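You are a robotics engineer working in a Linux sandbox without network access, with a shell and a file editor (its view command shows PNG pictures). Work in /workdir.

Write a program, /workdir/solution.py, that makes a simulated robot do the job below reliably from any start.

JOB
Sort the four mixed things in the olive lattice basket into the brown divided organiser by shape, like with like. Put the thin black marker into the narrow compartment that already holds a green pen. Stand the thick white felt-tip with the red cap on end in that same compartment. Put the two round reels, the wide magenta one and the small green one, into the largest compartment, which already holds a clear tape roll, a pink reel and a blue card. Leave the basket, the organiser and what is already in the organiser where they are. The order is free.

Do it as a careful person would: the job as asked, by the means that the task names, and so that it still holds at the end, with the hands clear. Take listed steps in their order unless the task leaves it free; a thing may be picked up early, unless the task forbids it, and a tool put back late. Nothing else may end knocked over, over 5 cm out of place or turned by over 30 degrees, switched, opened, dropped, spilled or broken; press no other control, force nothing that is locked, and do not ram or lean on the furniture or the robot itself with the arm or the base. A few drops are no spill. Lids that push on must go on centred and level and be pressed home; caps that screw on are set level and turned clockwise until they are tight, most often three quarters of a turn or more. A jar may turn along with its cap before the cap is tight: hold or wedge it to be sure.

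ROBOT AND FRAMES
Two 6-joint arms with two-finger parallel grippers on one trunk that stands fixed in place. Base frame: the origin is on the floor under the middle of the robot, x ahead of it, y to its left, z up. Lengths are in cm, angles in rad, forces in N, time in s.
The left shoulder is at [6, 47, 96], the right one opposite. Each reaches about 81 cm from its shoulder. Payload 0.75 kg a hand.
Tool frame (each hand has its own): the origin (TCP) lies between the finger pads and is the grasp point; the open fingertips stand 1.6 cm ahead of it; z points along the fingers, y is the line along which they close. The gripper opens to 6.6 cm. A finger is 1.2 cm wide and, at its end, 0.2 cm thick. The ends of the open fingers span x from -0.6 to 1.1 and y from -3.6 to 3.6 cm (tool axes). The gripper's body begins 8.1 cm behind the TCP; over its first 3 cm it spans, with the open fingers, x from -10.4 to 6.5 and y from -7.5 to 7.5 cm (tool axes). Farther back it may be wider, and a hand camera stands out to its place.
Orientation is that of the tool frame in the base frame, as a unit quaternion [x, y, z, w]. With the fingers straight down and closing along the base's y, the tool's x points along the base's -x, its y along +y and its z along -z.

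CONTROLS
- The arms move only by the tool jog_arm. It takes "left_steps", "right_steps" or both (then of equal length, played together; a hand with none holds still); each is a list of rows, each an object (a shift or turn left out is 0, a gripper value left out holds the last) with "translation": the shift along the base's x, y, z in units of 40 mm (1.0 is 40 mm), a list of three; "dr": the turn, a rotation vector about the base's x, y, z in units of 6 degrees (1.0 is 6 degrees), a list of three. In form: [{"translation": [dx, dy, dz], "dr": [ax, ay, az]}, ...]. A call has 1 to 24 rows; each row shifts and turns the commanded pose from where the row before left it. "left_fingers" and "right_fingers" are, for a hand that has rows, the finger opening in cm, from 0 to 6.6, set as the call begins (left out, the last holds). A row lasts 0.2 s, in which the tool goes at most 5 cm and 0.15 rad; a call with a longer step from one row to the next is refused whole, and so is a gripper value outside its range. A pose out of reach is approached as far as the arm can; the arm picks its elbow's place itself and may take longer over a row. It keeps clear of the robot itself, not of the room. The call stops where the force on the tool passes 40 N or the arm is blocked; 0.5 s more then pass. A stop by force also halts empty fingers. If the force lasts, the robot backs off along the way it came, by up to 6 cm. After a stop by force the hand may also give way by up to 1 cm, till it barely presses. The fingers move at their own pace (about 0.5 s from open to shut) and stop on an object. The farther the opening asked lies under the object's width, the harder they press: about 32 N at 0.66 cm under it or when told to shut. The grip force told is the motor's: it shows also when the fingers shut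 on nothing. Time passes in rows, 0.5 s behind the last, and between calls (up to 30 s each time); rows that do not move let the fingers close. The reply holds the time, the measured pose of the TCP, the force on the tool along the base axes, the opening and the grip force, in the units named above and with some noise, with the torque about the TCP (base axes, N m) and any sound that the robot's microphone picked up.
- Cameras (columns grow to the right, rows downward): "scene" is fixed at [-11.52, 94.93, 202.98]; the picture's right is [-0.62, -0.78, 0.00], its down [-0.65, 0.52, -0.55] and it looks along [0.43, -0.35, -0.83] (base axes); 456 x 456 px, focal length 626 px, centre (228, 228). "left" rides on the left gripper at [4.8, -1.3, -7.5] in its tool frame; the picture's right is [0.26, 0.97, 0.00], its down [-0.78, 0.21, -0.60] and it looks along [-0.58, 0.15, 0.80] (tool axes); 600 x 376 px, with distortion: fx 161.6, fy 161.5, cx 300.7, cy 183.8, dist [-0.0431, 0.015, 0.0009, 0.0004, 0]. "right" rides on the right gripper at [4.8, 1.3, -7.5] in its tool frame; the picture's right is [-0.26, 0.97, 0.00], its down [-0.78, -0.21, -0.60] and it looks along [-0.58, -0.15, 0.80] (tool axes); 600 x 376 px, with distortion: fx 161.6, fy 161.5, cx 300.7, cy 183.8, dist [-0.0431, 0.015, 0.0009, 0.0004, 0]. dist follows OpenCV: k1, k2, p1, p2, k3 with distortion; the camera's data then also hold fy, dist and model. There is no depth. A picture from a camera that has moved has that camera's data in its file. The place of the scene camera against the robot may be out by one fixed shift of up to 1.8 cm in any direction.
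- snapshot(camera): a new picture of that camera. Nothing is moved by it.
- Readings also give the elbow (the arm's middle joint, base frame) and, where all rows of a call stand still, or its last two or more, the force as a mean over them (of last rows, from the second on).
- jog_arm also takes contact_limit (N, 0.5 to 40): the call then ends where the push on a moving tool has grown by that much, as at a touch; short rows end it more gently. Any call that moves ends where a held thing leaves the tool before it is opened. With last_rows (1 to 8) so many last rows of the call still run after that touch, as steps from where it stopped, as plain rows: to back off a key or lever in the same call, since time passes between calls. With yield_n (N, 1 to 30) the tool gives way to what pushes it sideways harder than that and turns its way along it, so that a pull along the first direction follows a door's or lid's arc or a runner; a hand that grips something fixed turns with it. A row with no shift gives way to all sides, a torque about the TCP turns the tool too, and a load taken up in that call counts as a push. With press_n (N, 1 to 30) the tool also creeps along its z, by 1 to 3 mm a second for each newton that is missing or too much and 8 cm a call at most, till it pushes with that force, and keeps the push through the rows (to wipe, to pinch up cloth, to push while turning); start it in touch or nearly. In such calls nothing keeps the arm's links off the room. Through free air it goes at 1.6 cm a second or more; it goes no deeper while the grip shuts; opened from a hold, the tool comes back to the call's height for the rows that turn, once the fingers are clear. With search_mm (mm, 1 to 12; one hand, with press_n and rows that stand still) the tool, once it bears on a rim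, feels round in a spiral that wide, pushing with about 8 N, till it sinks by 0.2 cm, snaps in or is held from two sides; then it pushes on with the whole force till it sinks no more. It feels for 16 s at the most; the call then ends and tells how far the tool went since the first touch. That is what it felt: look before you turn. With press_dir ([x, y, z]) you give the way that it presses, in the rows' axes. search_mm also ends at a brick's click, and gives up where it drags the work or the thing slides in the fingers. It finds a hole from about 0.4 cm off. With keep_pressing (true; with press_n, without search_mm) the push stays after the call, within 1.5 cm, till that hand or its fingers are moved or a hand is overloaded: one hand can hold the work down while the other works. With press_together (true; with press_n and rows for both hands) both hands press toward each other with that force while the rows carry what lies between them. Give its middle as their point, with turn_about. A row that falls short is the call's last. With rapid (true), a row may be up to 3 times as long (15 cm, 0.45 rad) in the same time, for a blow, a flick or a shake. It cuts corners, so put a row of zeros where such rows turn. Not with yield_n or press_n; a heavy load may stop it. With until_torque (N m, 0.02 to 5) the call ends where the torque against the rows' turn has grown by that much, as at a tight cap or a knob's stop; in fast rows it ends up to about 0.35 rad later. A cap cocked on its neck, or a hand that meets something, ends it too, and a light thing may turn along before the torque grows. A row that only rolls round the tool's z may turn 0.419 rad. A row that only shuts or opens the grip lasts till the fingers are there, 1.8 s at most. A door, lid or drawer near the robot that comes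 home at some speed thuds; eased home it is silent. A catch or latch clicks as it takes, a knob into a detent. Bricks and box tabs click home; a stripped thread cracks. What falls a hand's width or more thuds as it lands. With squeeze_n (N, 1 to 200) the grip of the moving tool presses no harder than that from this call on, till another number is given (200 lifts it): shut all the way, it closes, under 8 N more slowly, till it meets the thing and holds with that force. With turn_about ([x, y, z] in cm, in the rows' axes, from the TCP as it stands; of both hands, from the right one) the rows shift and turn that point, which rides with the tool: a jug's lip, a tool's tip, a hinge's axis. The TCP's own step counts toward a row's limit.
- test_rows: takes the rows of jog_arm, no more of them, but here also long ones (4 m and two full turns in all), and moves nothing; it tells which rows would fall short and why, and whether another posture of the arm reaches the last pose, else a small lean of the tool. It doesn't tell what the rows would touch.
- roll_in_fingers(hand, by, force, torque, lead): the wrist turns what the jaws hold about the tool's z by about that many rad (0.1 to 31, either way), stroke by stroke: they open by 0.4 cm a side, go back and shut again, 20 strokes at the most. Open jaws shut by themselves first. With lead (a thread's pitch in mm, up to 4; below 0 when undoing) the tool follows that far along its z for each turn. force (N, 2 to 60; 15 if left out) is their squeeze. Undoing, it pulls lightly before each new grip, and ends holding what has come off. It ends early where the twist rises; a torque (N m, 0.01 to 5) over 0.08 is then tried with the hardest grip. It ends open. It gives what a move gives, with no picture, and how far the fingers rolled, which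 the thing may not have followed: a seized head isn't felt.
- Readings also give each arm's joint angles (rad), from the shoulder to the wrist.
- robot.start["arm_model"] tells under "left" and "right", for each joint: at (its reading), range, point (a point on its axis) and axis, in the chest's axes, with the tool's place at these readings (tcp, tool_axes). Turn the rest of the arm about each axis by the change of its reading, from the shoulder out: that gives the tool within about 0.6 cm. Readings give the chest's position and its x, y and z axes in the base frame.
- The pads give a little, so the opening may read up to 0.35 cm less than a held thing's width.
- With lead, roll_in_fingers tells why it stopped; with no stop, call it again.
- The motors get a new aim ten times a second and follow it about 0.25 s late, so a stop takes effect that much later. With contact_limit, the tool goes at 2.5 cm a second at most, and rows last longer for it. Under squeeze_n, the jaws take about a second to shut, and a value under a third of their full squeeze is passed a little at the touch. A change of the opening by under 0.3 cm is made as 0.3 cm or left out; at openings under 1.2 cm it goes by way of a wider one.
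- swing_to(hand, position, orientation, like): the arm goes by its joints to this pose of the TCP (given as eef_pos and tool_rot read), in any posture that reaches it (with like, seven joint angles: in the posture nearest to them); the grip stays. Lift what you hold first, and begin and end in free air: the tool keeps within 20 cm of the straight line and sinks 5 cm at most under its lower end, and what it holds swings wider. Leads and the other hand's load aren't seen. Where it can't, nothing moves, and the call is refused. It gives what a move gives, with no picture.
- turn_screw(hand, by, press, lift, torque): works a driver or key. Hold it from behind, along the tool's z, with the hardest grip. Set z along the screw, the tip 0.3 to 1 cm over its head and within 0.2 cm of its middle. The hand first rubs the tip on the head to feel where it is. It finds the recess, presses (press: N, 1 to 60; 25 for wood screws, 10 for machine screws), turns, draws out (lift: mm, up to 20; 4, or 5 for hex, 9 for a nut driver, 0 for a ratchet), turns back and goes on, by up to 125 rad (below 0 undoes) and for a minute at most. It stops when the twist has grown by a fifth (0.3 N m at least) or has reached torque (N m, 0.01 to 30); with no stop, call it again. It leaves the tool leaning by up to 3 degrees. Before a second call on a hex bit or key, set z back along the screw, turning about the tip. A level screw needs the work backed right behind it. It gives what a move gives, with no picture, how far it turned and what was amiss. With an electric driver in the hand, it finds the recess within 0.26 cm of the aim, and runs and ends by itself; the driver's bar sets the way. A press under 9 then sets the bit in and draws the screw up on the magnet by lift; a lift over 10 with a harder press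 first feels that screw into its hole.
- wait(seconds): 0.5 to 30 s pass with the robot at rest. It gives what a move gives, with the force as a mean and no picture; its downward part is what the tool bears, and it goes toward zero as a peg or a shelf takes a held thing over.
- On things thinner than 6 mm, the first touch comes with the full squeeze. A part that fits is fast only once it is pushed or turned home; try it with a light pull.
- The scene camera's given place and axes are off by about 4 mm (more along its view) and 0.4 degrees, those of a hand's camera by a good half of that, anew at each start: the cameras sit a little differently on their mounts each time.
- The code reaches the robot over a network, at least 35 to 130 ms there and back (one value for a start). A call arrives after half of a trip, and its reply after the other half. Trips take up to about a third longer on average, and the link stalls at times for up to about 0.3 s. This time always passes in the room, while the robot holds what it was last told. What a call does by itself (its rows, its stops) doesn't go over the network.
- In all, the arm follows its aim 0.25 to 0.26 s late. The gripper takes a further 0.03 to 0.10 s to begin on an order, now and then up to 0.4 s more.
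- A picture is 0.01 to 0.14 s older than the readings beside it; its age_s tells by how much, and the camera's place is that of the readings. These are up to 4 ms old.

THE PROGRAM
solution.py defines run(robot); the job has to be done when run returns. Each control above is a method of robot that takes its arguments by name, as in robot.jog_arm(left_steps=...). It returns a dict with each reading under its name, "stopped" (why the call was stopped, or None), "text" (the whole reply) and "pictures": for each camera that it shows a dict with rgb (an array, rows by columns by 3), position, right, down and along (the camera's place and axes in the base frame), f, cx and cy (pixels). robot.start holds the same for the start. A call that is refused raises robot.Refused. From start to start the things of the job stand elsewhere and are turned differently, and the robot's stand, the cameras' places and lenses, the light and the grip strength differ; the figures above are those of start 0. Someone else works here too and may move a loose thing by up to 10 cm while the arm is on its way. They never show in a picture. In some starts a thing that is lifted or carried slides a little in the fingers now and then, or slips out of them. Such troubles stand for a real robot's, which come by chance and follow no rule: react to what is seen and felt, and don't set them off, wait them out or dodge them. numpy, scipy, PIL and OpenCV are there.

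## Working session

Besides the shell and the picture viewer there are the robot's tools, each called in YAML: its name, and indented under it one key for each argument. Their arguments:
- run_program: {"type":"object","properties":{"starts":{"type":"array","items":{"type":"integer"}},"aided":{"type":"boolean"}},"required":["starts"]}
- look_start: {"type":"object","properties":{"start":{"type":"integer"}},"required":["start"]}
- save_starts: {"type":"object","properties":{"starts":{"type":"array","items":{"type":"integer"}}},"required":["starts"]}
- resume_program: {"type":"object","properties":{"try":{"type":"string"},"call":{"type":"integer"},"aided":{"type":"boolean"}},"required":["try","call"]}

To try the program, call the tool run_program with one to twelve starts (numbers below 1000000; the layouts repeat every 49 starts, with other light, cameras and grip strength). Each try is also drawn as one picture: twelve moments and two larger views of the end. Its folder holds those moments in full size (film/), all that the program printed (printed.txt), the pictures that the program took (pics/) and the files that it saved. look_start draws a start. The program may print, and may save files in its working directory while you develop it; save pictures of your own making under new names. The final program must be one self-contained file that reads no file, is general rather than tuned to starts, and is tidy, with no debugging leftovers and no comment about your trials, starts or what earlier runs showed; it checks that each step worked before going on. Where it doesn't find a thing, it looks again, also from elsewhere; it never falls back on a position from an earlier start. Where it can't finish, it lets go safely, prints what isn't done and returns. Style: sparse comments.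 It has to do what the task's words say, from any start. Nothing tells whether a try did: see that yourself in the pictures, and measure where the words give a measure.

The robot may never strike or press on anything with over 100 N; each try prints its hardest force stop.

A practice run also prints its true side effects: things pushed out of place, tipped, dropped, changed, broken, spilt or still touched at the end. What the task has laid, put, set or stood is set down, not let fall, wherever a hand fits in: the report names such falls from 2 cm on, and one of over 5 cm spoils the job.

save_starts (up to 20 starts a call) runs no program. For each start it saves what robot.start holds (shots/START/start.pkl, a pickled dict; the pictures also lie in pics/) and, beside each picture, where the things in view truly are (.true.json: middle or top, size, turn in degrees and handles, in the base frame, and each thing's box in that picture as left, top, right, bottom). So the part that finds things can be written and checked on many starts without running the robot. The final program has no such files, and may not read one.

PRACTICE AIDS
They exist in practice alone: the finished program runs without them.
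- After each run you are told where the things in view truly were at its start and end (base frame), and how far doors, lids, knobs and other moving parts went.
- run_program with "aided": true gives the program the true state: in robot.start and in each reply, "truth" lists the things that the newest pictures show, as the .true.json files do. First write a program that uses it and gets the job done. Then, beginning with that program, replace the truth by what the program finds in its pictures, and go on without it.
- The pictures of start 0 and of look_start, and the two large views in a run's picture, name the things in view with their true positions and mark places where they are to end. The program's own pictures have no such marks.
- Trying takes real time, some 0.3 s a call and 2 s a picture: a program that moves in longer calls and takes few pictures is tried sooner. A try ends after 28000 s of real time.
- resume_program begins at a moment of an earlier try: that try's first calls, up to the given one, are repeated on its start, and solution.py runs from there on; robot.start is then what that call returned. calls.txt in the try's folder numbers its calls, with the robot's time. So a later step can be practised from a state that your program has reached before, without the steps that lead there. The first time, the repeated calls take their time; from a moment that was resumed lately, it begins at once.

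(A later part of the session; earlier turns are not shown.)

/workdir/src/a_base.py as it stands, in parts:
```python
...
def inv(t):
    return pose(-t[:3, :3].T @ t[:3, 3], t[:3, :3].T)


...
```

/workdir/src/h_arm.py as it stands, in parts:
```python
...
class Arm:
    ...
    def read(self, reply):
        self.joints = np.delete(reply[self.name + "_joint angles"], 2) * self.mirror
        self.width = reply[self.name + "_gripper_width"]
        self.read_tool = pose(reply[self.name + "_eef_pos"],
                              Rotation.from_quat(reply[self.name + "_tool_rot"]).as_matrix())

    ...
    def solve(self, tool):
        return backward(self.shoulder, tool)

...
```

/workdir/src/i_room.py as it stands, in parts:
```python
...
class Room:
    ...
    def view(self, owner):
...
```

```bash
cd /workdir && cat src/h_arm.py src/i_room.py
```

```text
# ---------------------------------------------------------------- moving an arm

class Trouble(Exception):
    """A step did not go as planned."""


class Slipped(Trouble):
    pass


class Arm:
    """A joint rests behind its aim by its friction, so each aim leads by the lag last seen in that direction."""
    LAG = np.array([[-0.004, 0.005, -0.004, -0.005, -0.006, -0.005], [0.004, 0.035, 0.012, 0.004, 0.006, 0.005]])
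    LAG_RANGE = np.array([[-0.016, -0.012, -0.024, -0.025, -0.025, -0.02], [0.016, 0.075, 0.035, 0.025, 0.025, 0.02]])
    LEAST_STEP = np.array([0.0008, 0.002, 0.0015, 0.002, 0.002, 0.003])
    STILL = {"translation": [0, 0, 0]}

    def __init__(self, robot, name):
        self.robot, self.name = robot, name
        side = 1 if name == "left" else -1
        self.shoulder = np.array([6.0, 47.0 * side, 96.0])
        self.mirror = np.array([-side, 1, 1, -side, 1, -side])
        self.offset, self.lag = np.zeros(6), self.LAG.copy()
        self.held = self.hold = None
        self.read(robot.start)
        self.aim, self.synced = self.joints - self.lag.mean(axis=0), False
        self.home, self.looked_from = self.tool(), self.joints
        self.given_mount = inv(self.read_tool) @ View(robot.start["pictures"][name]).place
        self.mount, self.mount_fits = self.given_mount, []

    def read(self, reply):
        self.joints = np.delete(reply[self.name + "_joint angles"], 2) * self.mirror
        self.width = reply[self.name + "_gripper_width"]
        self.read_tool = pose(reply[self.name + "_eef_pos"],
                              Rotation.from_quat(reply[self.name + "_tool_rot"]).as_matrix())

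    def nudge(self, d):
        self.offset = self.offset + d

    def tool(self):
        return forward(self.shoulder, self.joints + self.offset)

    def camera(self, joints, d=0):
        return forward(self.shoulder, joints + self.offset + d) @ self.mount

    def solve(self, tool):
        return backward(self.shoulder, tool)

    def hulls(self):
        tool = self.tool()
        q = self.joints + self.offset
        elbow = self.shoulder + UPPER_ARM * (turn_z(q[0]) @ turn_y(q[1] + UPPER_ARM_SLANT))[:, 2]
        chain = [self.shoulder - 18 * UP, self.shoulder, elbow, apply(tool, -HAND * UP)]
        ball = corners((-4.5,) * 3, (4.5,) * 3)
        return ([np.r_[a + ball, b + ball] for a, b in zip(chain, chain[1:])]
                + [apply(tool, corners(*box)) for box in BODY]
                + [apply(tool, finger_sections(self.width, side).reshape(-1, 3)) for side in (1, -1)])

    def calibrate(self, view):
        """Corrects the camera's place on the hand by where it sees the fingertips."""
        d, match, cov = fit(view, lambda eye: fingertip_edges(self.width),
                            lambda d: inv(shifted(self.given_mount, d)), [0.25] * 3, tries=6)
        if match > 0.5:
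            self.mount_fits.append(d)
            self.mount = shifted(self.given_mount, np.median(self.mount_fits, axis=0))

    def sync(self):
        """Makes the robot's own aim known. For free air only."""
        if not self.synced:
            tool = forward(self.shoulder, self.aim)
            try:
                self.read(self.robot.swing_to(hand=self.name, position=tool[:3, 3].tolist(),
                                              orientation=Rotation.from_matrix(tool[:3, :3]).as_quat().tolist(),
                                              like=np.insert(self.aim * self.mirror, 2, 0).tolist()))
            except self.robot.Refused:
                return
            self.synced = True

    def jog(self, rows, **options):
        try:
            reply = self.robot.jog_arm(**{self.name + "_steps": rows}, **options)
        except self.robot.Refused as refusal:
            raise Trouble(f"a move was refused ({refusal})")
        width = self.width
        self.read(reply)
        if reply["stopped"]:
            self.aim, self.synced = self.joints.copy(), False
        if self.held and not options and self.width < 0.5 * width:
            raise Slipped(f"the {self.held.name} slipped out")
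        if reply["stopped"]:
            raise Trouble(f"the arm was stopped ({reply['stopped']})")

    def fingers(self, width):
        self.jog([self.STILL] * 5, **{self.name + "_fingers": float(np.clip(width, 0, 6.6))})

    def follow(self, path, pace=2.5):
        """Goes through these true joint angles, by at most pace (cm) a row."""
        at, lag, way = self.joints, self.joints - self.aim, np.zeros(6)
        aims = [self.aim]
        for q in path:
            step = np.where(np.abs(q - self.offset - at) > self.LEAST_STEP, q - self.offset - at, 0)
            way = np.where(step, np.sign(step), way)
            lag = np.where(step, np.where(step > 0, *self.lag), lag)
            if len(aims) == 1:
                aims.append(at - lag)
            at = at + step
            aims.append(at - lag)
        rows, passed = [], []
        for a, b in zip(aims, aims[1:]):
            whole = gap(forward(self.shoulder, a), forward(self.shoulder, b))
            count = 1 + int(max(np.linalg.norm(whole[:3]) / pace, np.linalg.norm(whole[3:]) / 0.12))
            points = np.linspace(a, b, count + 1)
            for c, d in zip(points, points[1:]):
                step = gap(forward(self.shoulder, c), forward(self.shoulder, d))
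                rows.append({"translation": (step[:3] / 4).tolist(), "dr": (step[3:] / np.radians(6)).tolist()})
                passed.append(d)
        for first in range(0, len(rows), 23):
            self.aim = passed[first:first + 23][-1]
            self.jog(rows[first:first + 23] + [self.STILL])
        lag = np.clip(self.joints - self.aim, *self.LAG_RANGE)
        self.lag = np.where([way > 0, way < 0], lag, self.lag)

    def reach(self, tool, point=TIP, tolerance=0.1, tries=4):
        """Goes straight to a pose nearby and returns how far the point (tool frame) stays off its place."""
        def error(q):
            return gap(forward(self.shoulder, q) @ pose(point), tool @ pose(point)) * (1, 1, 1, 4, 4, 4)

        for _ in range(tries):
            q = self.joints + self.offset
            left = error(q)
            if np.linalg.norm(left) < tolerance:
                break
            start, count = self.tool(), 1 + int(np.linalg.norm(left) / 1.2)
            path = [self.solve(nudged(start, gap(start, tool) * (i + 1) / count)) for i in range(count)]
            if min(map(joint_room, path)) < -0.12:
                raise Trouble("a pose is out of the arm's range")
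            if count == 1 and abs(path[0][1] - q[1]) < 0.005:
                # The shoulder sticks and jumps, so the other joints make up for it.
                free = np.delete(np.eye(6), 1, axis=0)
                jac = np.stack([(left - error(q + 1e-4 * e)) / 1e-4 for e in free], 1)
                path = [q + np.linalg.solve(jac.T @ jac + 2 * np.eye(5), jac.T @ left) @ free]
            self.follow(path, pace=1.2)
        return error(self.joints + self.offset)[:3]


class SceneCamera:
    name, joints = "scene", None

    def __init__(self, robot):
        self.place = View(robot.start["pictures"]["scene"]).place

    def nudge(self, d):
        self.place = nudged(self.place, d)

    def camera(self, joints, d=np.zeros(6)):
        return nudged(self.place, d)


# ---------------------------------------------------------------- looking at the room

TRUNK = ((-20, -55, 70), (16, 55, 82))
STAND = (((-8, -8, 0), (8, 8, 72)), ((-22, -22, 0), (22, 22, 6)))


class Room:
    def __init__(self, robot):
        self.robot = robot
        self.arms = [Arm(robot, "left"), Arm(robot, "right")]
        self.scene = SceneCamera(robot)
        self.organiser, self.basket, self.things = Organiser(), Basket(), [MagentaReel(), GreenReel(), FeltTip(), Marker()]
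        self.items = [self.organiser, self.basket] + self.things
        self.belief = Belief(self.arms + [self.scene] + self.items)
        self.belief.loosen(self.scene, [1.0] * 3 + [0.007] * 3)
        for arm in self.arms:
            self.belief.loosen(arm, np.radians([0.7, 0.6, 0.6, 2.2, 2.2, 2.5]))
        self.clutter = np.full(MAP.shape[:2], 99.0)

    def lying(self, *but):
        return [item for item in self.items
                if item.pose is not None and item not in but and all(item is not arm.held for arm in self.arms)]

    def gap(self, p, *but):
        return np.min([box_gap(p, *TRUNK)] + [item.gap(p) for item in self.lying(*but)], axis=0)

    def clutter_gap(self, p):
        return both(self.clutter[map_cells(p)], p[..., 2] - TABLE - 13)

    def floor_at(self, xy):
        return TABLE + max([0] + [box.floor for box in self.lying(*self.things) if box.covers(xy)])

    def nearest_arm(self, p):
        return min(self.arms, key=lambda arm: np.linalg.norm(arm.shoulder[:2] - p[:2]))

    def view(self, owner):
        reply = self.robot.snapshot(camera=owner.name)
        view = View(reply["pictures"][owner.name])
        if owner is self.scene:
            view.attach(owner)
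            view.hide([hull for arm in self.arms for hull in arm.hulls()] + [corners(*b) for b in (TRUNK,) + STAND])
            return view
        owner.read(reply)
        travelled = np.sqrt(0.05 + np.abs(owner.joints - owner.looked_from).max())
        self.belief.loosen(owner, travelled * np.radians([0.15, 0.2, 0.2, 0.5, 0.5, 0.5]))
        owner.looked_from = owner.joints
        if not owner.held and len(owner.mount_fits) < 7:
            owner.calibrate(view)
        view.attach(owner)
        blot_fingers(view, owner.width, owner.mount)
        return view

    def assess(self, view, item, tries=4):
        return self.belief.assess(view, item, lambda p: self.gap(p, item), tries)

    def track(self, view, item, least=0.6):
        """Refines the item's pose. True if it is seen about where expected, None if that place is out of sight."""
        self.belief.loosen(item, 0.02 * FLAT)
        match, adopt = self.assess(view, item, 10)
        if match is None:
            return None
        if match < 0.9 and self.choose(view, item, [(0, item.pose, FLAT, 16)], max(match + 0.08, least + 0.1)):
            return True
        if match > least:
            adopt()
        return match > least

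    def choose(self, view, item, guesses, least):
        """Takes the best of the guesses (bonus, pose, spread, tries) if the picture bears it out."""
        kept = item.pose, self.belief.cov.copy()
        best = None
        for bonus, item.pose, spread, tries in guesses:
            self.belief.restart(item, spread)
            match, adopt = self.assess(view, item, tries)
            if match is not None and match > least and (best is None or match + bonus > best[0]):
                best = match + bonus, item.pose, self.belief.cov.copy(), adopt
        item.pose, self.belief.cov = best[1:3] if best else kept
        if best:
            best[3]()
        return best is not None

    def find_container(self, view, box):
        other = self.basket if box is self.organiser else self.organiser
        plain = view.without(other.placed_hulls() if other.pose is not None else [])
        guesses = [(0, at, FLAT * (0.7, 0.7, 1, 1, 1, 0.5), 3) for at in container_guesses(plain, box)]
        return self.choose(view, box, guesses, 0.72)

    def spots(self, view, thing, middle, reach):
        hulls = [hull for box in self.lying(*self.things) for hull in box.placed_hulls()]
        return patches(view.without(hulls) if thing.tint == "black" else view, thing, middle[:2], reach)

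    def find_thing(self, view, thing, middle, reach=16):
        """Looks for the thing round the middle: lying flat, or else at any slant."""
        spots = self.spots(view, thing, middle, reach)
        flat = [(contrast, at, FLAT * (0.6, 0.6, 1, 1, 1, 1), 6)
                for contrast, xy, along in spots for at in thing.lying(xy, self.floor_at(xy), along)]
        if self.choose(view, thing, flat, 0.8):
            return True
        slanted = [(contrast - 0.05, at, ANYHOW, 16) for contrast, xy, along in spots[:2]
                   for at in thing.slanted(xy, self.floor_at(xy), along)]
        return self.choose(view, thing, flat + slanted, 0.62)

    def see_held(self, view, arm):
        """Measures how the held thing sits in the fingers, then takes it out of the view."""
        def placing(d):
            return inv(arm.mount) @ nudged(pose(TIP), d) @ pose(-TIP) @ arm.hold

        thing, fits = arm.held, []
        for spread, tries in (((0.1, 0.06, 0.1, 0.03, 0.025, 0.02), 4), ((0.7, 0.15, 0.7, 0.1, 0.25, 0.06), 24)):
            fits.append(fit(view, thing.edges, placing, spread, tries, reach=6))
        d, match, _ = fits[int(fits[1][1] > fits[0][1] + 0.08)]
        if match > 0.45:
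            arm.hold = arm.mount @ placing(d)
        blot(view, apply(inv(arm.mount) @ arm.hold, thing.points))
        return match > 0.45

    def map_clutter(self, view):
        """Notes how far each spot is from whatever else stands beyond the table's near edge."""
        rgb, seen = from_above(view, TABLE)
        ground = on_level(MAP, TABLE)
        hulls = [hull for box in self.lying(*self.things) for hull in box.placed_hulls(solid=True)]
        shown = sample(np.ones_like(view.free), view.project(ground)) > 0.99
        hidden = shown & ~view.without(hulls, margin=5).sees(ground)
        paper = bare(rgb) & seen & (rgb.min(axis=2) > 0.75)
        beyond = sum(paper[map_cells(MAP * share)] for share in np.arange(0.3, 1, 0.02)) >= 4
        clutter = cv2.morphologyEx(np.uint8(beyond & ~hidden & ~bare(rgb)), cv2.MORPH_OPEN, np.ones((7, 7)))
        self.clutter = CELL * (cv2.distanceTransform(1 - clutter, cv2.DIST_L2, 5)
                               - cv2.distanceTransform(clutter, cv2.DIST_L2, 5))
```

```bash
cd /workdir && cat src/j_plan.py src/k_job.py dev/debug.py dev/build.py dev/lib.py dev/t_plan.py
```

```text
# ---------------------------------------------------------------- planning

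HOVER = 7.0
TOO_RISKY = 25.0
# A way into the organiser: its cost, the tool's orientation and the leading point's places, in the organiser's frame.
Descent = namedtuple("Descent", "cost turn places")


def risk(clearance):
    return np.exp(np.minimum((0.3 - clearance) / 0.15, 30))


def strain(arm, tools):
    room = min(joint_room(arm.solve(tool)) for tool in tools)
    return 2 * np.exp(-room / 0.08) if room > 0 else np.inf


def hand_risk(room, tool, width, *but):
    body = apply(tool, BODY_POINTS)
    return (risk(room.gap(apply(tool, finger_points(round(width, 1))), *but).min())
            + risk(min(room.gap(body).min(), body[:, 2].min() - TABLE) - 0.5)
            + 3 / (1 + np.exp(room.clutter_gap(body).min() / 1.5)))


def grip_cost(room, arm, grip, *but):
    cost = grip.cost + strain(arm, [grip.tool, shifted(grip.tool, HOVER * UP)])
    if cost < TOO_RISKY:
        cost += max(hand_risk(room, shifted(grip.tool, lift * UP), grip.opening, *but) for lift in (0, 1.5))
    return cost


def spread_out(cost):
    """The least cost of getting to each cell by a small step aside."""
    for axis in (0, 1):
        padded = np.pad(np.swapaxes(cost, 0, axis), ((3, 3), (0, 0)), constant_values=np.inf)
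        cost = np.swapaxes(np.min([padded[i:len(padded) - 6 + i] + 0.002 * (i - 3) ** 2 for i in range(7)], 0), 0, axis)
    return cost


class Lowering:
    """Finds the roomiest way down into a thing's compartment, with the hand's orientation kept."""
    LEVEL, ABOVE = 3, 9.8

    def __init__(self, room, thing):
        self.room, self.thing = room, thing
        box = room.organiser
        self.field, self.support = box.field, FLOOR
        target, spread = thing.target
        for other in room.things:
            if other is not thing and other.pose is not None and stowed(room, other):
                at = inv(box.pose) @ other.pose
                if isinstance(other, Reel) and isinstance(thing, Reel):
                    self.support, target = apply(at, other.points)[:, 2].max(), at[:2, 3]
                elif other.compartment is thing.compartment:
                    self.field = np.minimum(self.field, box.tabulate(lambda p: other.own_gap(apply(inv(at), p))))
        x, y = [np.arange(lo, hi, box.STEP) for lo, hi in zip(*thing.window)]
        self.cells = np.stack(np.meshgrid(x, y, indexing="ij"), -1)
        self.drops = np.arange(0.15, self.ABOVE - self.support, self.LEVEL * box.STEP)
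        off_target = np.sum((self.cells - target) ** 2, axis=2) / spread ** 2
        self.end_cost = 0.5 * off_target[..., None] + 0.25 * self.drops
        self.end_cost += thing.drop_cost * np.maximum(self.drops - thing.free_drop, 0) ** 2
        self.end_cost[..., self.drops > 4] = np.inf

    def clearance(self, points, levels):
        """The least gap of the points, for each cell of the window and each level."""
        box = self.room.organiser
        least = np.full(self.cells.shape[:2] + (levels,), 3, np.float32)
        nx, ny, _ = least.shape
        first = np.rint((points + np.r_[self.cells[0, 0], 0] - box.CORNER) / box.STEP).astype(int)
        first[:, 2] = np.maximum(first[:, 2], 0)
        for i, j, k in first[np.all((first >= 0) & (first < np.array(self.field.shape) - (nx, ny, 0)), axis=1)]:
            block = self.field[i:i + nx, j:j + ny, k:k + self.LEVEL * levels:self.LEVEL]
            np.minimum(least[..., :block.shape[2]], block, out=least[..., :block.shape[2]])
        return least

    def way_down(self, points):
        costs = 0.25 * risk(self.clearance(points, len(self.drops)))
        for level in range(len(self.drops) - 2, -1, -1):
            costs[..., level] += spread_out(costs[..., level + 1])
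        total = costs + self.end_cost
        *cell, end = np.unravel_index(np.argmin(total), total.shape)
        places = []
        for level in range(end, len(self.drops)):
            if places:
                steps = (self.cells - self.cells[tuple(cell)]) / self.room.organiser.STEP
                aside = np.where(np.abs(steps).max(axis=2) < 3.5, 0.002 * np.sum(steps ** 2, axis=2), np.inf)
                cell = np.unravel_index(np.argmin(costs[..., level] + aside), aside.shape)
            places.insert(0, np.r_[self.cells[tuple(cell)], self.drops[level] - self.drops[0]])
        return total.min(), np.array(places)

    def tool(self, turn, place, hold):
        return self.room.organiser.pose @ pose(place, turn) @ pose(-self.thing.lead(hold))

    def plan(self, arm, hold, width, shortlist=8):
        thing = self.thing
        width = round(width + thing.release, 1)
        own = apply(hold, thing.points) - thing.lead(hold)
        fingers = finger_points(width) - thing.lead(hold)
        options = []
        for turn, cost in thing.attitudes(hold):
            base = (self.support + self.drops[0] - (own @ turn[2]).min()) * UP
            end = self.tool(turn, base + np.r_[thing.target[0], 0], hold)
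            cost += strain(arm, [end, shifted(end, self.drops[-1] * UP)])
            if cost < TOO_RISKY and end[2, 2] < -0.1:
                points = np.r_[own, fingers] @ turn.T + base
                rough = np.min(risk(self.clearance(points[points[:, 2] < 9][::2], 5)) + self.end_cost[..., :5])
                rough += risk(self.room.gap(apply(end, BODY_POINTS[::4]) + UP).min())
                options.append((cost + rough, cost, turn, base, points))
        best = Descent(np.inf, None, None)
        for _, cost, turn, base, points in sorted(options, key=lambda o: o[0])[:shortlist]:
            way_cost, places = self.way_down(points)
            tools = [self.tool(turn, place, hold) for place in places[::-3] + base]
            cost += way_cost + strain(arm, tools) + max(hand_risk(self.room, t, width, *self.room.items) for t in tools)
            if cost < best.cost:
                best = Descent(cost, turn, places + base)
        return best


def stowed(room, thing):
    """Whether the thing's low end is down in its compartment, and the felt-tip upright."""
    at = inv(room.organiser.pose) @ thing.pose
    low = min(apply(at, [UP * thing.length / 2, -UP * thing.length / 2]), key=lambda p: p[2])
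    upright = abs(at[2, 2]) > 0.7 or not isinstance(thing, FeltTip)
    return polygon_gap(low, thing.compartment) < 0 and low[2] < RIM - 2 and upright


def best_grip(room, lowering, arms, known, *but):
    """The cheapest (cost, arm, grip) that also gets the thing into its compartment; known caches the ways down."""
    thing, best = lowering.thing, (TOO_RISKY, None, None)
    grips = [(grip_cost(room, arm, grip, *but), arm, grip) for arm in arms for grip in thing.grips()]
    for cost, arm, grip in sorted(grips, key=lambda g: g[0]):
        if cost + 0.5 > best[0]:
            break
        hold = inv(grip.tool) @ thing.pose
        key = (arm.name,) + tuple(np.round(np.r_[hold[:3, 3], hold[:3, 2] * np.sign(hold[:3, 2] @ (1, 2, 4))], 1))
        if key not in known:
            known[key] = lowering.plan(arm, hold, grip.width, shortlist=4).cost
        best = min(best, (cost + known[key], arm, grip), key=lambda b: b[0])
    return best


def route(room, arm, goal):
    """Joint angles along a way to the goal that keeps the hand and what it holds above everything."""
    start = arm.tool()
    first, last = arm.solve(start), arm.solve(goal)
    points = [BODY_POINTS[::3], finger_points(round(arm.width, 1))[::3]]
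    middle = arm.hold[:3, 3] if arm.held else TIP
    points = np.concatenate(points + ([apply(arm.hold, arm.held.points[::3])] if arm.held else []))

    def clearance(tool):
        p = apply(tool, points)
        return min(room.gap(p).min(), p[:, 2].min() - TABLE, room.clutter_gap(p).min() + 1)

    def raised(tool, lift):
        wrist = apply(tool, -HAND * UP) + lift * UP - arm.shoulder
        reach = np.sqrt(max(59.6 ** 2 - wrist[2] ** 2, 0))
        return shifted(tool, lift * UP - unit(wrist * (1, 1, 0)) * max(np.hypot(*wrist[:2]) - reach, 0))

    count = 2 + int(max(np.abs(last - first).max() / 0.1, np.linalg.norm(gap(start, goal)[:3]) / 2))
    shares = np.linspace(0, 1, count)
    margins = np.min([np.full(count, 2.5), clearance(start) - 0.3 + 0.5 * np.arange(count),
                      clearance(goal) - 0.3 + 0.5 * np.arange(count)[::-1]], axis=0)
    for straight in (1, 0.5, 0):
        tools = [forward(arm.shoulder, first + s * (last - first)) for s in shares]
        tools = [shifted(t, straight * ((1 - s) * apply(start, middle) + s * apply(goal, middle) - apply(t, middle)))
                 for t, s in zip(tools, shares)]
        needs = [next((lift for lift in range(24) if clearance(shifted(t, lift * UP)) > m), 24)
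                 for t, m in zip(tools, margins)]
        lifts = np.max(needs - 0.7 * np.maximum(np.abs(np.arange(count)[:, None] - np.arange(count)) - 1, 0), axis=1)
        steps = ([(start, lift) for lift in np.arange(0, lifts[0], 2)] + list(zip(tools, lifts))
                 + [(goal, lift) for lift in np.arange(0, lifts[-1], 2)[::-1]])
        path = np.array([arm.solve(raised(*step)) for step in steps])
        if min(map(joint_room, path)) > min(joint_room(first), 0) - 0.08 and np.abs(np.diff(path, axis=0)).max() < 0.45:
            return path[1:]
    raise Trouble("there is no way for the hand")


# ---------------------------------------------------------------- the job

def apart(a, b):
    return np.linalg.norm(gap(a, b) * (1, 1, 1, 5, 5, 5))


class Job:
    def __init__(self, robot):
        self.room = Room(robot)
        self.done = set()

    # -- getting about

    def travel(self, arm, goal):
        for other in self.room.arms:
            if other is not arm and apart(other.tool(), other.home) > 8:
                other.sync()
                other.follow(route(self.room, other, other.home))
        arm.sync()
        arm.follow(route(self.room, arm, goal))

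    def overlook(self, p, turn=0.0, arm=None):
        """A picture from above the point."""
        arm = arm or self.room.nearest_arm(p)
        out = unit(np.r_[p[:2] - arm.shoulder[:2], 0])
        poses = []
        for lean in np.arange(0, 1.1, 0.1):
            z = out * np.sin(lean) - UP * np.cos(lean)
            tool = pose(np.r_[p[:2] - 20 * z[:2], TABLE + 19], axes(rot(turn * UP) @ -out, z))
            poses.append((strain(arm, [tool]) + lean, tool))
        cost, tool = min(poses, key=lambda option: option[0])
        if np.isinf(cost):
            raise Trouble("a place is too far away to look at")
        self.travel(arm, tool)
        if arm.width < 6 and not arm.held:
            arm.fingers(6.6)
        return self.room.view(arm)

    # -- finding

    def find_containers(self):
        room = self.room
        view = room.view(room.scene)
        for box in (room.organiser, room.basket):
            if not room.find_container(view, box):
                raise Trouble(f"the {box.name} is not to be seen")
        room.map_clutter(view)
        for box in (room.organiser, room.basket):
            view = self.overlook(box.pose[:3, 3])
            room.track(view, box)
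        for thing in room.things:
            room.find_thing(view, thing, room.basket.pose[:3, 3])

    def find(self, thing, near):
        room = self.room
        for middle, turn in ((near, 0), (room.basket.pose[:3, 3], 0), (near, 1.3)):
            view = self.overlook(middle, turn)
            for box in (room.basket, room.organiser):
                room.track(view, box)
            if room.find_thing(view, thing, middle):
                return
        raise Trouble(f"the {thing.name} is not to be found")

    # -- handling

    def take(self, arm, thing, grip):
        room = self.room
        self.travel(arm, shifted(grip.tool, HOVER * UP))
        arm.fingers(grip.opening)
        for lift in (HOVER, 3.0):
            arm.reach(shifted(grip.tool, lift * UP), tolerance=0.4, tries=2)
            view = room.view(arm)
            before = thing.pose
            seen = room.track(view, thing)
            if seen is False:
                thing.pose = None
                raise Trouble(f"the {thing.name} is not where it was")
            if lift == HOVER:
                room.track(view, room.basket)
            grip = min(thing.grips(), key=lambda g: apart(g.tool, grip.tool) + abs(g.opening - grip.opening))
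            if np.linalg.norm(gap(before, thing.pose)[:3]) > 1.5 or grip_cost(room, arm, grip) > TOO_RISKY:
                raise Trouble(f"the {thing.name} has been moved")
        arm.reach(shifted(grip.tool, 1.4 * UP))
        short = arm.reach(grip.tool, tries=3)
        if np.linalg.norm(short) > 0.55:
            raise Trouble(f"the fingers did not get down round the {thing.name}")
        arm.fingers(0)
        if not -0.6 < arm.width - grip.width < 0.5:
            arm.fingers(grip.opening)
            raise Trouble(f"the fingers missed the {thing.name}")
        arm.held = thing
        arm.hold = shifted(inv(grip.tool) @ thing.pose, short @ grip.tool[:3, :3] * (1, 0, 1))
        arm.reach(shifted(grip.tool, HOVER * UP), tolerance=1, tries=1)
        room.see_held(room.view(arm), arm)

    def let_go(self, arm):
        thing, arm.held = arm.held, None
        thing.pose = arm.tool() @ arm.hold
        arm.fingers(arm.width + 0.15 + thing.release)

    def look_down(self, arm):
        view = self.room.view(arm)
        self.room.see_held(view, arm)
        return self.room.track(view, self.room.organiser)

    def lower(self, arm, lowering):
        thing, hold = arm.held, arm.hold
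        way = lowering.plan(arm, hold, arm.width + 0.15)
        if way.cost > TOO_RISKY:
            raise Trouble(f"there is no way in for the {thing.name}")

        def go(level, **how):
            return arm.reach(lowering.tool(way.turn, way.places[level], arm.hold), thing.lead(arm.hold), **how)

        self.travel(arm, lowering.tool(way.turn, way.places[0], hold))
        self.look_down(arm)
        last = len(way.places) - 1
        levels = [0, 5] + list(range(7, last, 2)) + [last]
        for level in levels:
            short = go(level, tolerance=0.15)
            if np.linalg.norm(short) > 0.4:
                print("short", short)
                break
            if level in (5, 9):
                self.look_down(arm)
                go(level, tolerance=0.15)
        tools = [lowering.tool(way.turn, place, arm.hold) for place in way.places[:level]]
        self.let_go(arm)
        if isinstance(thing, Pen):
            back = arm.tool() @ pose(-3 * UP)
            arm.reach(back, tolerance=0.5, tries=2)
            arm.reach(shifted(back, 7 * UP), tolerance=1, tries=1)
        else:
            for tool in tools[::-2]:
                arm.reach(tool, tolerance=0.3, tries=2)

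    def check(self, arm, thing):
        room = self.room
        view = self.overlook(apply(room.organiser.pose, (-5, 0, 0)), arm=arm)
        expected, thing.pose = thing.pose, None
        room.track(view, room.organiser)
        if not room.choose(view, thing, [(0, shifted(expected, -0.7 * UP), 0.6 * ANYHOW, 30)], 0.5):
            thing.pose = expected
            print("unseen", thing.name)
        return stowed(room, thing)

    def sort(self):
        room = self.room
        self.find_containers()
        for thing in room.things:
            if thing.pose is None:
                self.find(thing, room.basket.pose[:3, 3])
            lowering = Lowering(room, thing)
            cost, arm, grip = best_grip(room, lowering, room.arms, {})
            self.take(arm, thing, grip)
            self.lower(arm, lowering)
            if self.check(arm, thing):
                self.done.add(thing)
        self.travel(arm, arm.home)


def run(robot):
    job = Job(robot)
    try:
        job.sort()
    except Trouble as trouble:
        print("Stopped:", trouble)
    print("Not done:", [thing.name for thing in job.room.things if thing not in job.done])


# ================================================================ debug only
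import time as _time, os as _os, traceback as _tb
np.set_printoptions(precision=2, suppress=True, linewidth=170)
_D = {"n": 0, "im": None, "view": None, "truth": {}, "clock": 0, "calls": 0, "log": open("debug.txt", "w")}
_NAMES = {'magenta reel': 'magenta ribbon reel', 'green reel': 'green thread reel', 'white felt-tip': 'marker pen', 'black marker': 'black marker'}
def _say(*a):
    print("%5.0f c%d" % (_D["clock"], _D["calls"]), *a, file=_D["log"], flush=True)
_print = print
def print(*a, **k):
    if not k: _say("PRINT", *a)
    _print(*a, **k)
def _flush():
    if _D["im"] is not None:
        cv2.imwrite("v%03d.jpg" % _D["n"], _D["im"], [cv2.IMWRITE_JPEG_QUALITY, 88])
def _draw(view, item, X, col):
    if view is not _D["view"]: return
    E = item.edges(inv(X)[:3, 3])
    if not len(E.p): return
    uv, n, s = edge_profiles(view, E, X, np.array([-.7, 0, .7]))
    for q, k in zip(uv, s.max(1)):
        if abs(q).max() < 1000:
            c = (col if k > .04 else (0, 0, 255)) if sample(view.free, q[None])[0] > .9 else (255, 128, 0)
            cv2.circle(_D["im"], tuple(np.int32(((q + .5) * 2 - .5) * 8)), 6, c, -1, shift=3)
def _wrap(cls, name, after):
    f = getattr(cls, name)
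    def g(*a, **k):
        t = _time.process_time()
        try: r = f(*a, **k)
        except Trouble as e:
            _say(name, "TROUBLE", e); raise
        after(r, _time.process_time() - t, *a, **k); return r
    setattr(cls, name, g)
def _true(item):
    x = _D["truth"].get(_NAMES.get(item.name, ""))
    if x is None or "centre" not in x: return ""
    return "true %s yaw %s tilt %s" % (x["centre"], x.get("yaw"), x.get("tilt"))
def _err(item, at):
    x = _D["truth"].get(_NAMES.get(item.name, ""))
    if x is None or "centre" not in x: return ""
    out = "err %s" % (at[:3, 3] - x["centre"])
    if isinstance(item, Pen): out += " tilt %.1f/%s" % (np.degrees(np.arcsin(abs(at[2, 2]))), x.get("tilt"))
    else: out += " tilt %.1f/%s" % (np.degrees(np.arccos(min(1, abs(at[2, 2])))), x.get("tilt"))
    return out
def _view(v, dt, room, owner):
    _flush(); _D["n"] += 1; _D["view"] = v
    _D["im"] = cv2.resize(v.rgb[:, :, ::-1].astype(np.uint8), None, fx=2, fy=2, interpolation=cv2.INTER_CUBIC)
    _say("VIEW", _D["n"], owner.name, owner.tool()[:3, 3] if owner is not room.scene else "")
_wrap(Room, "view", _view)
_M = []
_wrap(Room, "assess", lambda r, dt, *a, **k: _M.append(None if r[0] is None else round(float(r[0]), 2)))
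def _tracked(name):
    def after(r, dt, room, view, item, *a, **k):
        if item.pose is not None and r: _draw(view, item, inv(view.place) @ item.pose, (0, 255, 0))
        _say("  ", name, item.name, r, _M[:8], item.pose[:3, 3] if item.pose is not None else None, _err(item, item.pose) if item.pose is not None else "",
             "off %s" % np.degrees(view.owner.offset) if view.joints is not None else "", "%.1fs" % dt); _M.clear()
    return after
for _n in ("track", "find_thing", "find_container"): _wrap(Room, _n, _tracked(_n))
def _held(r, dt, room, view, arm):
    free = view.free; view.free = _D["free"]
    _draw(view, arm.held, inv(arm.mount) @ arm.hold, (0, 255, 255))
    m = edge_match(view, (lambda E: E.keep(sample(view.free, view.pixels(apply(inv(arm.mount) @ arm.hold, E.p))) > .99))(arm.held.edges(apply(inv(arm.hold), arm.mount[:3, 3]))), inv(arm.mount) @ arm.hold)
    view.free = free
    _say("   held", r, "%.2f" % m, "was", _D["hold"][:3, 3], _D["hold"][:3, 2], "now", arm.hold[:3, 3], arm.hold[:3, 2], "w %.2f" % arm.width, _err(arm.held, arm.tool() @ arm.hold))
_see = Room.see_held
def _see2(room, view, arm):
    _D["free"] = view.free.copy(); _D["hold"] = arm.hold; return _see(room, view, arm)
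Room.see_held = _see2
_wrap(Room, "see_held", _held)
_follow = Arm.follow
def _follow2(arm, *a, **k):
    _D["moves"] = _D.get("moves", 0) + 1; return _follow(arm, *a, **k)
Arm.follow = _follow2
def _reach(r, dt, arm, tool, *a, **k):
    _say("   reach z %.1f" % tool[2, 3], "left", r, "rot %.1f" % np.degrees(np.linalg.norm(gap(arm.tool(), tool)[3:])), "n", _D.get("moves"), "lag", (1000 * (arm.joints - arm.aim)).astype(int)); _D["moves"] = 0
_wrap(Arm, "reach", _reach)
_wrap(Arm, "fingers", lambda r, dt, arm, w: _say("   fingers %.2f -> %.2f" % (w, arm.width)))
_wrap(Job, "travel", lambda r, dt, job, arm, goal: (_say("TRAVEL", arm.name, goal[:3, 3], "z", goal[:3, 2], "q", arm.joints, "left", gap(arm.tool(), goal)[:3]), _D.update(moves=0)))
_wrap(Job, "take", lambda r, dt, job, arm, thing, grip: _say("TAKEN", thing.name))
_wrap(Job, "let_go", lambda r, dt, job, arm: _say("LET GO", apply(inv(job.room.organiser.pose) @ arm.tool(), TIP)))
def _check(r, dt, job, arm, thing):
    at = inv(job.room.organiser.pose) @ thing.pose if thing.pose is not None else np.eye(4)
    if thing.pose is not None: _draw(_D["view"], thing, inv(_D["view"].place) @ thing.pose, (0, 255, 255))
    _say("CHECK", thing.name, r, _M[:8], at[:3, 3], at[:3, 2], _err(thing, thing.pose) if thing.pose is not None else ""); _M.clear()
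_wrap(Job, "check", _check)
_plan = Lowering.plan
def _plan2(self, arm, hold, width, shortlist=8):
    r = _plan(self, arm, hold, width, shortlist)
    if shortlist == 8: _say("PLAN cost %.1f" % r.cost, *(("tilt %.0f" % np.degrees(np.arccos(-r.turn[2, 2])), "z", r.turn[:, 2], r.places[[0, 5, 9, -1]].round(1).tolist()) if r.turn is not None else ()))
    return r
Lowering.plan = _plan2
_best = best_grip
def best_grip(room, lowering, *a):
    t = _time.process_time(); r = _best(room, lowering, *a)
    _say("GRIP", lowering.thing.name, "%.1f" % r[0], *((r[1].name, r[2].tool[:3, 3], "z", r[2].tool[:3, 2], r[2].opening) if r[1] else ()), "%.1fs" % (_time.process_time() - t)); return r
class _Robot:
    def __init__(self, robot): self._r = robot; self.start = robot.start; self.Refused = robot.Refused
    def __getattr__(self, name):
        f = getattr(self._r, name)
        def g(**k):
            r = f(**k); _D["calls"] += 1; _D["clock"] = r.get("clock", _D["clock"])
            if name == "snapshot": _D["truth"] = {x["name"]: x for x in r.get("truth") or []}
            if r.get("stopped"): _say("STOPPED", r["stopped"])
            extra = [l for l in r.get("text", "").split("\n") if "sound" in l.lower() or "heard" in l.lower()]
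            if extra: _say("SOUND", extra)
            return r
        return g
_run = run
def run(robot):
    try: _run(_Robot(robot))
    except Exception:
        _say(_tb.format_exc()); _print(_tb.format_exc())
    finally: _flush(); _say("END")
import glob,sys
s=''.join(open(f).read() for f in sorted(glob.glob('/workdir/src/*.py')))
if 'debug' in sys.argv: s+=open('/workdir/dev/debug.py').read()
open('/workdir/solution.py','w').write(s)
compile(s,'solution.py','exec');print(len(s.split('\n')),'lines')
import sys,os; sys.path.insert(0,'/workdir/dev')
from common import *
import glob as _g
for _f in sorted(_g.glob('/workdir/src/*.py')): exec(compile(open(_f).read(),_f,'exec'))
def tool(r,h): return pose(r[h+'_eef_pos'],Rotation.from_quat(r[h+'_tool_rot']).as_matrix())
def draw(v,E,T,S=2,im=None,col=(0,255,0)):
    if im is None: im=cv2.resize(v.rgb[:,:,::-1].astype(np.uint8),None,fx=S,fy=S,interpolation=cv2.INTER_CUBIC)
    if len(E.p)==0: return im
    uv,n,s=edge_profiles(v,E,T,np.array([-.7,0,.7]))
    for q,k in zip(uv,s.max(1)):
        if sample(v.free,q[None])[0]>.9: cv2.circle(im,tuple(np.int32(((q+.5)*S-.5)*8)),6,col if k>.04 else (0,0,255),-1,shift=3)
    return im
def montage(ims,cols,name='/tmp/a.png'):
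    ims=list(ims)
    while len(ims)%cols: ims.append(ims[0]*0)
    cv2.imwrite(name,np.vstack([np.hstack(ims[i:i+cols]) for i in range(0,len(ims),cols)]))
exec(open('/workdir/dev/lib.py').read())
import time
np.set_printoptions(precision=2,suppress=True,linewidth=170)
NAMES={'magenta reel':'magenta ribbon reel','green reel':'green thread reel','white felt-tip':'marker pen','black marker':'black marker'}
class Fake:
    class Refused(Exception): pass
    def __init__(s,st): s.start=st
    def snapshot(s,camera): return s.start
_O=Organiser();Organiser.__init__=lambda s:s.__dict__.update(_O.__dict__)
def setup(s):
    st=load(s);T=truth(s);room=Room(Fake(st));v=room.view(room.scene)
    pen=T['marker pen'];room.basket.pose=flat_pose(*pen['centre'][:2],np.radians(pen['yaw']))@pose((0,-2,0));o=org(T)
    if o: room.organiser.pose=flat_pose(*o[0],o[1])
    else: room.find_container(v,room.organiser)
    room.map_clutter(v)
    for t in room.things:
        x=T[NAMES[t.name]];t.pose=pose(x['centre']) if isinstance(t,Reel) else pose(x['centre'],axes(UP,heading(np.radians(x['yaw']))))
    return room,v
def describe(room,t,arm,g,L):
    hold=inv(g.tool)@t.pose;D=L.plan(arm,hold,g.width)
    pts=np.r_[apply(hold,t.points),finger_points(round(g.width+t.release,1))]
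    cl=min(room.gap(apply(L.tool(D.turn,p,hold),pts),t,*([room.things[0]] if t is room.things[1] else [])).min() for p in D.places)
    end=L.tool(D.turn,D.places[-1],hold);bc=room.gap(apply(end,BODY_POINTS),t).min()
    drop=apply(end@hold,t.points)[:,2].min()-76-L.support
    pc=room.gap(apply(g.tool,BODY_POINTS)).min()
    return D,end@hold,'%s pick %.1f lean %2.0f body %.1f | pl %.1f tilt %2.0f cl %.2f body %.1f drop %.1f'%(arm.name[0],grip_cost(room,arm,g),np.degrees(np.arccos(-g.tool[2,2])),pc,D.cost,np.degrees(np.arccos(-end[2,2])),cl,bc,drop)
if __name__=='__main__':
  for s in map(int,sys.argv[1:]):
    room,v=setup(s)
    for t in room.things:
        t0=time.time();L=Lowering(room,t);c,arm,g=best_grip(room,L,room.arms,{});dt=time.time()-t0
        if arm is None: print(s,t.tint[:3],'NONE %.0fs'%dt);t.pose=None;continue
        D,fin,txt=describe(room,t,arm,g,L)
        print(s,t.tint[:3],txt,D.places[-1][:2],'%.0fs'%dt,flush=True)
        O=room.organiser.pose
        t.pose=[O@pose((*D.places[-1][:2],1.4)),O@pose((*D.places[-1][:2],3.2)),O@pose((-10.85,-1.2,.7),axes([1,0,0.],[-.04,-.28,1]))@pose(6.7*UP),fin][room.things.index(t)]
```

```bash
cd /workdir && python - <<'E'
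import re
p='src/i_room.py';s=open(p).read()
s=s.replace("        owner.read(reply)\n","        owner.read_camera(view.given_place)\n")
open(p,'w').write(s)
p='src/h_arm.py';s=open(p).read()
s=s.replace('''    def nudge(self, d):
        self.offset = self.offset + d
''','''    def read_camera(self, place):
        """Takes up what the arm has settled since its last move."""
        tool = place @ inv(self.given_mount)
        self.joints = self.joints + self.solve(tool) - self.solve(self.read_tool)
        self.read_tool = tool

    def nudge(self, d):
        self.offset = self.offset + d
''',1)
open(p,'w').write(s)
E
python dev/build.py debug
```

```text
1631 lines
```

run_program:
  starts: [7]
  aided: true

```text
start 7: the program ran to its end; ended at 337 s after 207 calls; force stops 0; side effects: black marker was let fall 3 cm into its place; picture: runs/009_start7/film.png
truly, at the start (base frame, cm): black marker middle [67.9, -53.7, 76.8], turned -135.0 degrees; organiser pen slot top [35.1, -82.2, 76.6], turned 69.0 degrees; marker pen middle [65.1, -50.9, 77.2], turned -135.0 degrees; magenta ribbon reel middle [58.9, -49.7, 77.1], turned -135.0 degrees; organiser big compartment top [39.2, -73.0, 76.6], turned 69.0 degrees; green thread reel middle [61.9, -44.9, 77.3], turned -135.0 degrees; craft stick middle [31.9, -65.0, 80.6], turned 65.0 degrees; craft stick middle [33.0, -65.5, 80.7], turned 65.0 degrees; craft stick middle [34.1, -65.9, 80.6], turned 65.0 degrees; narrow tape roll middle [40.4, -70.3, 80.6], turned 159.0 degrees; pink ribbon reel middle [40.4, -70.3, 80.2], turned 159.0 degrees; half stick middle [28.7, -71.1, 81.5], turned 65.0 degrees; half stick middle [29.5, -71.6, 81.4], turned 65.0 degrees; olive lattice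 basket middle [63.7, -49.5, 78.3], turned -135.0 degrees; long stick offcut middle [31.3, -72.5, 81.7], turned 65.0 degrees; half stick middle [29.3, -72.1, 81.3], turned 65.0 degrees
truly, at the end (base frame, cm): black marker middle [35.0, -82.4, 77.1], turned -26.0 degrees; organiser pen slot top [34.9, -82.7, 76.6], turned 68.0 degrees; marker pen middle [35.7, -84.3, 81.4], turned -24.0 degrees; magenta ribbon reel middle [39.1, -75.2, 77.4], turned -83.0 degrees; organiser big compartment top [39.0, -73.5, 76.6], turned 68.0 degrees; green thread reel middle [38.8, -74.8, 79.2], turned -47.0 degrees; craft stick middle [31.8, -65.5, 80.6], turned 65.0 degrees; craft stick middle [32.8, -66.0, 80.6], turned 65.0 degrees; craft stick middle [34.0, -66.4, 80.6], turned 65.0 degrees; narrow tape roll middle [40.3, -70.7, 80.6], turned 159.0 degrees; pink ribbon reel middle [40.3, -70.8, 80.2], turned 159.0 degrees; half stick middle [28.6, -71.6, 81.5], turned 65.0 degrees; half stick middle [29.4, -72.1, 81.5], turned 65.0 degrees; olive lattice basket middle [64.0, -49.8, 78.3], turned -134.0 degrees; long stick offcut middle [31.2, -73.0, 81.7], turned 65.0 degrees; half stick middle [29.2, -72.6, 81.3], turned 64.0 degrees
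Not done: ['white felt-tip', 'black marker']
```

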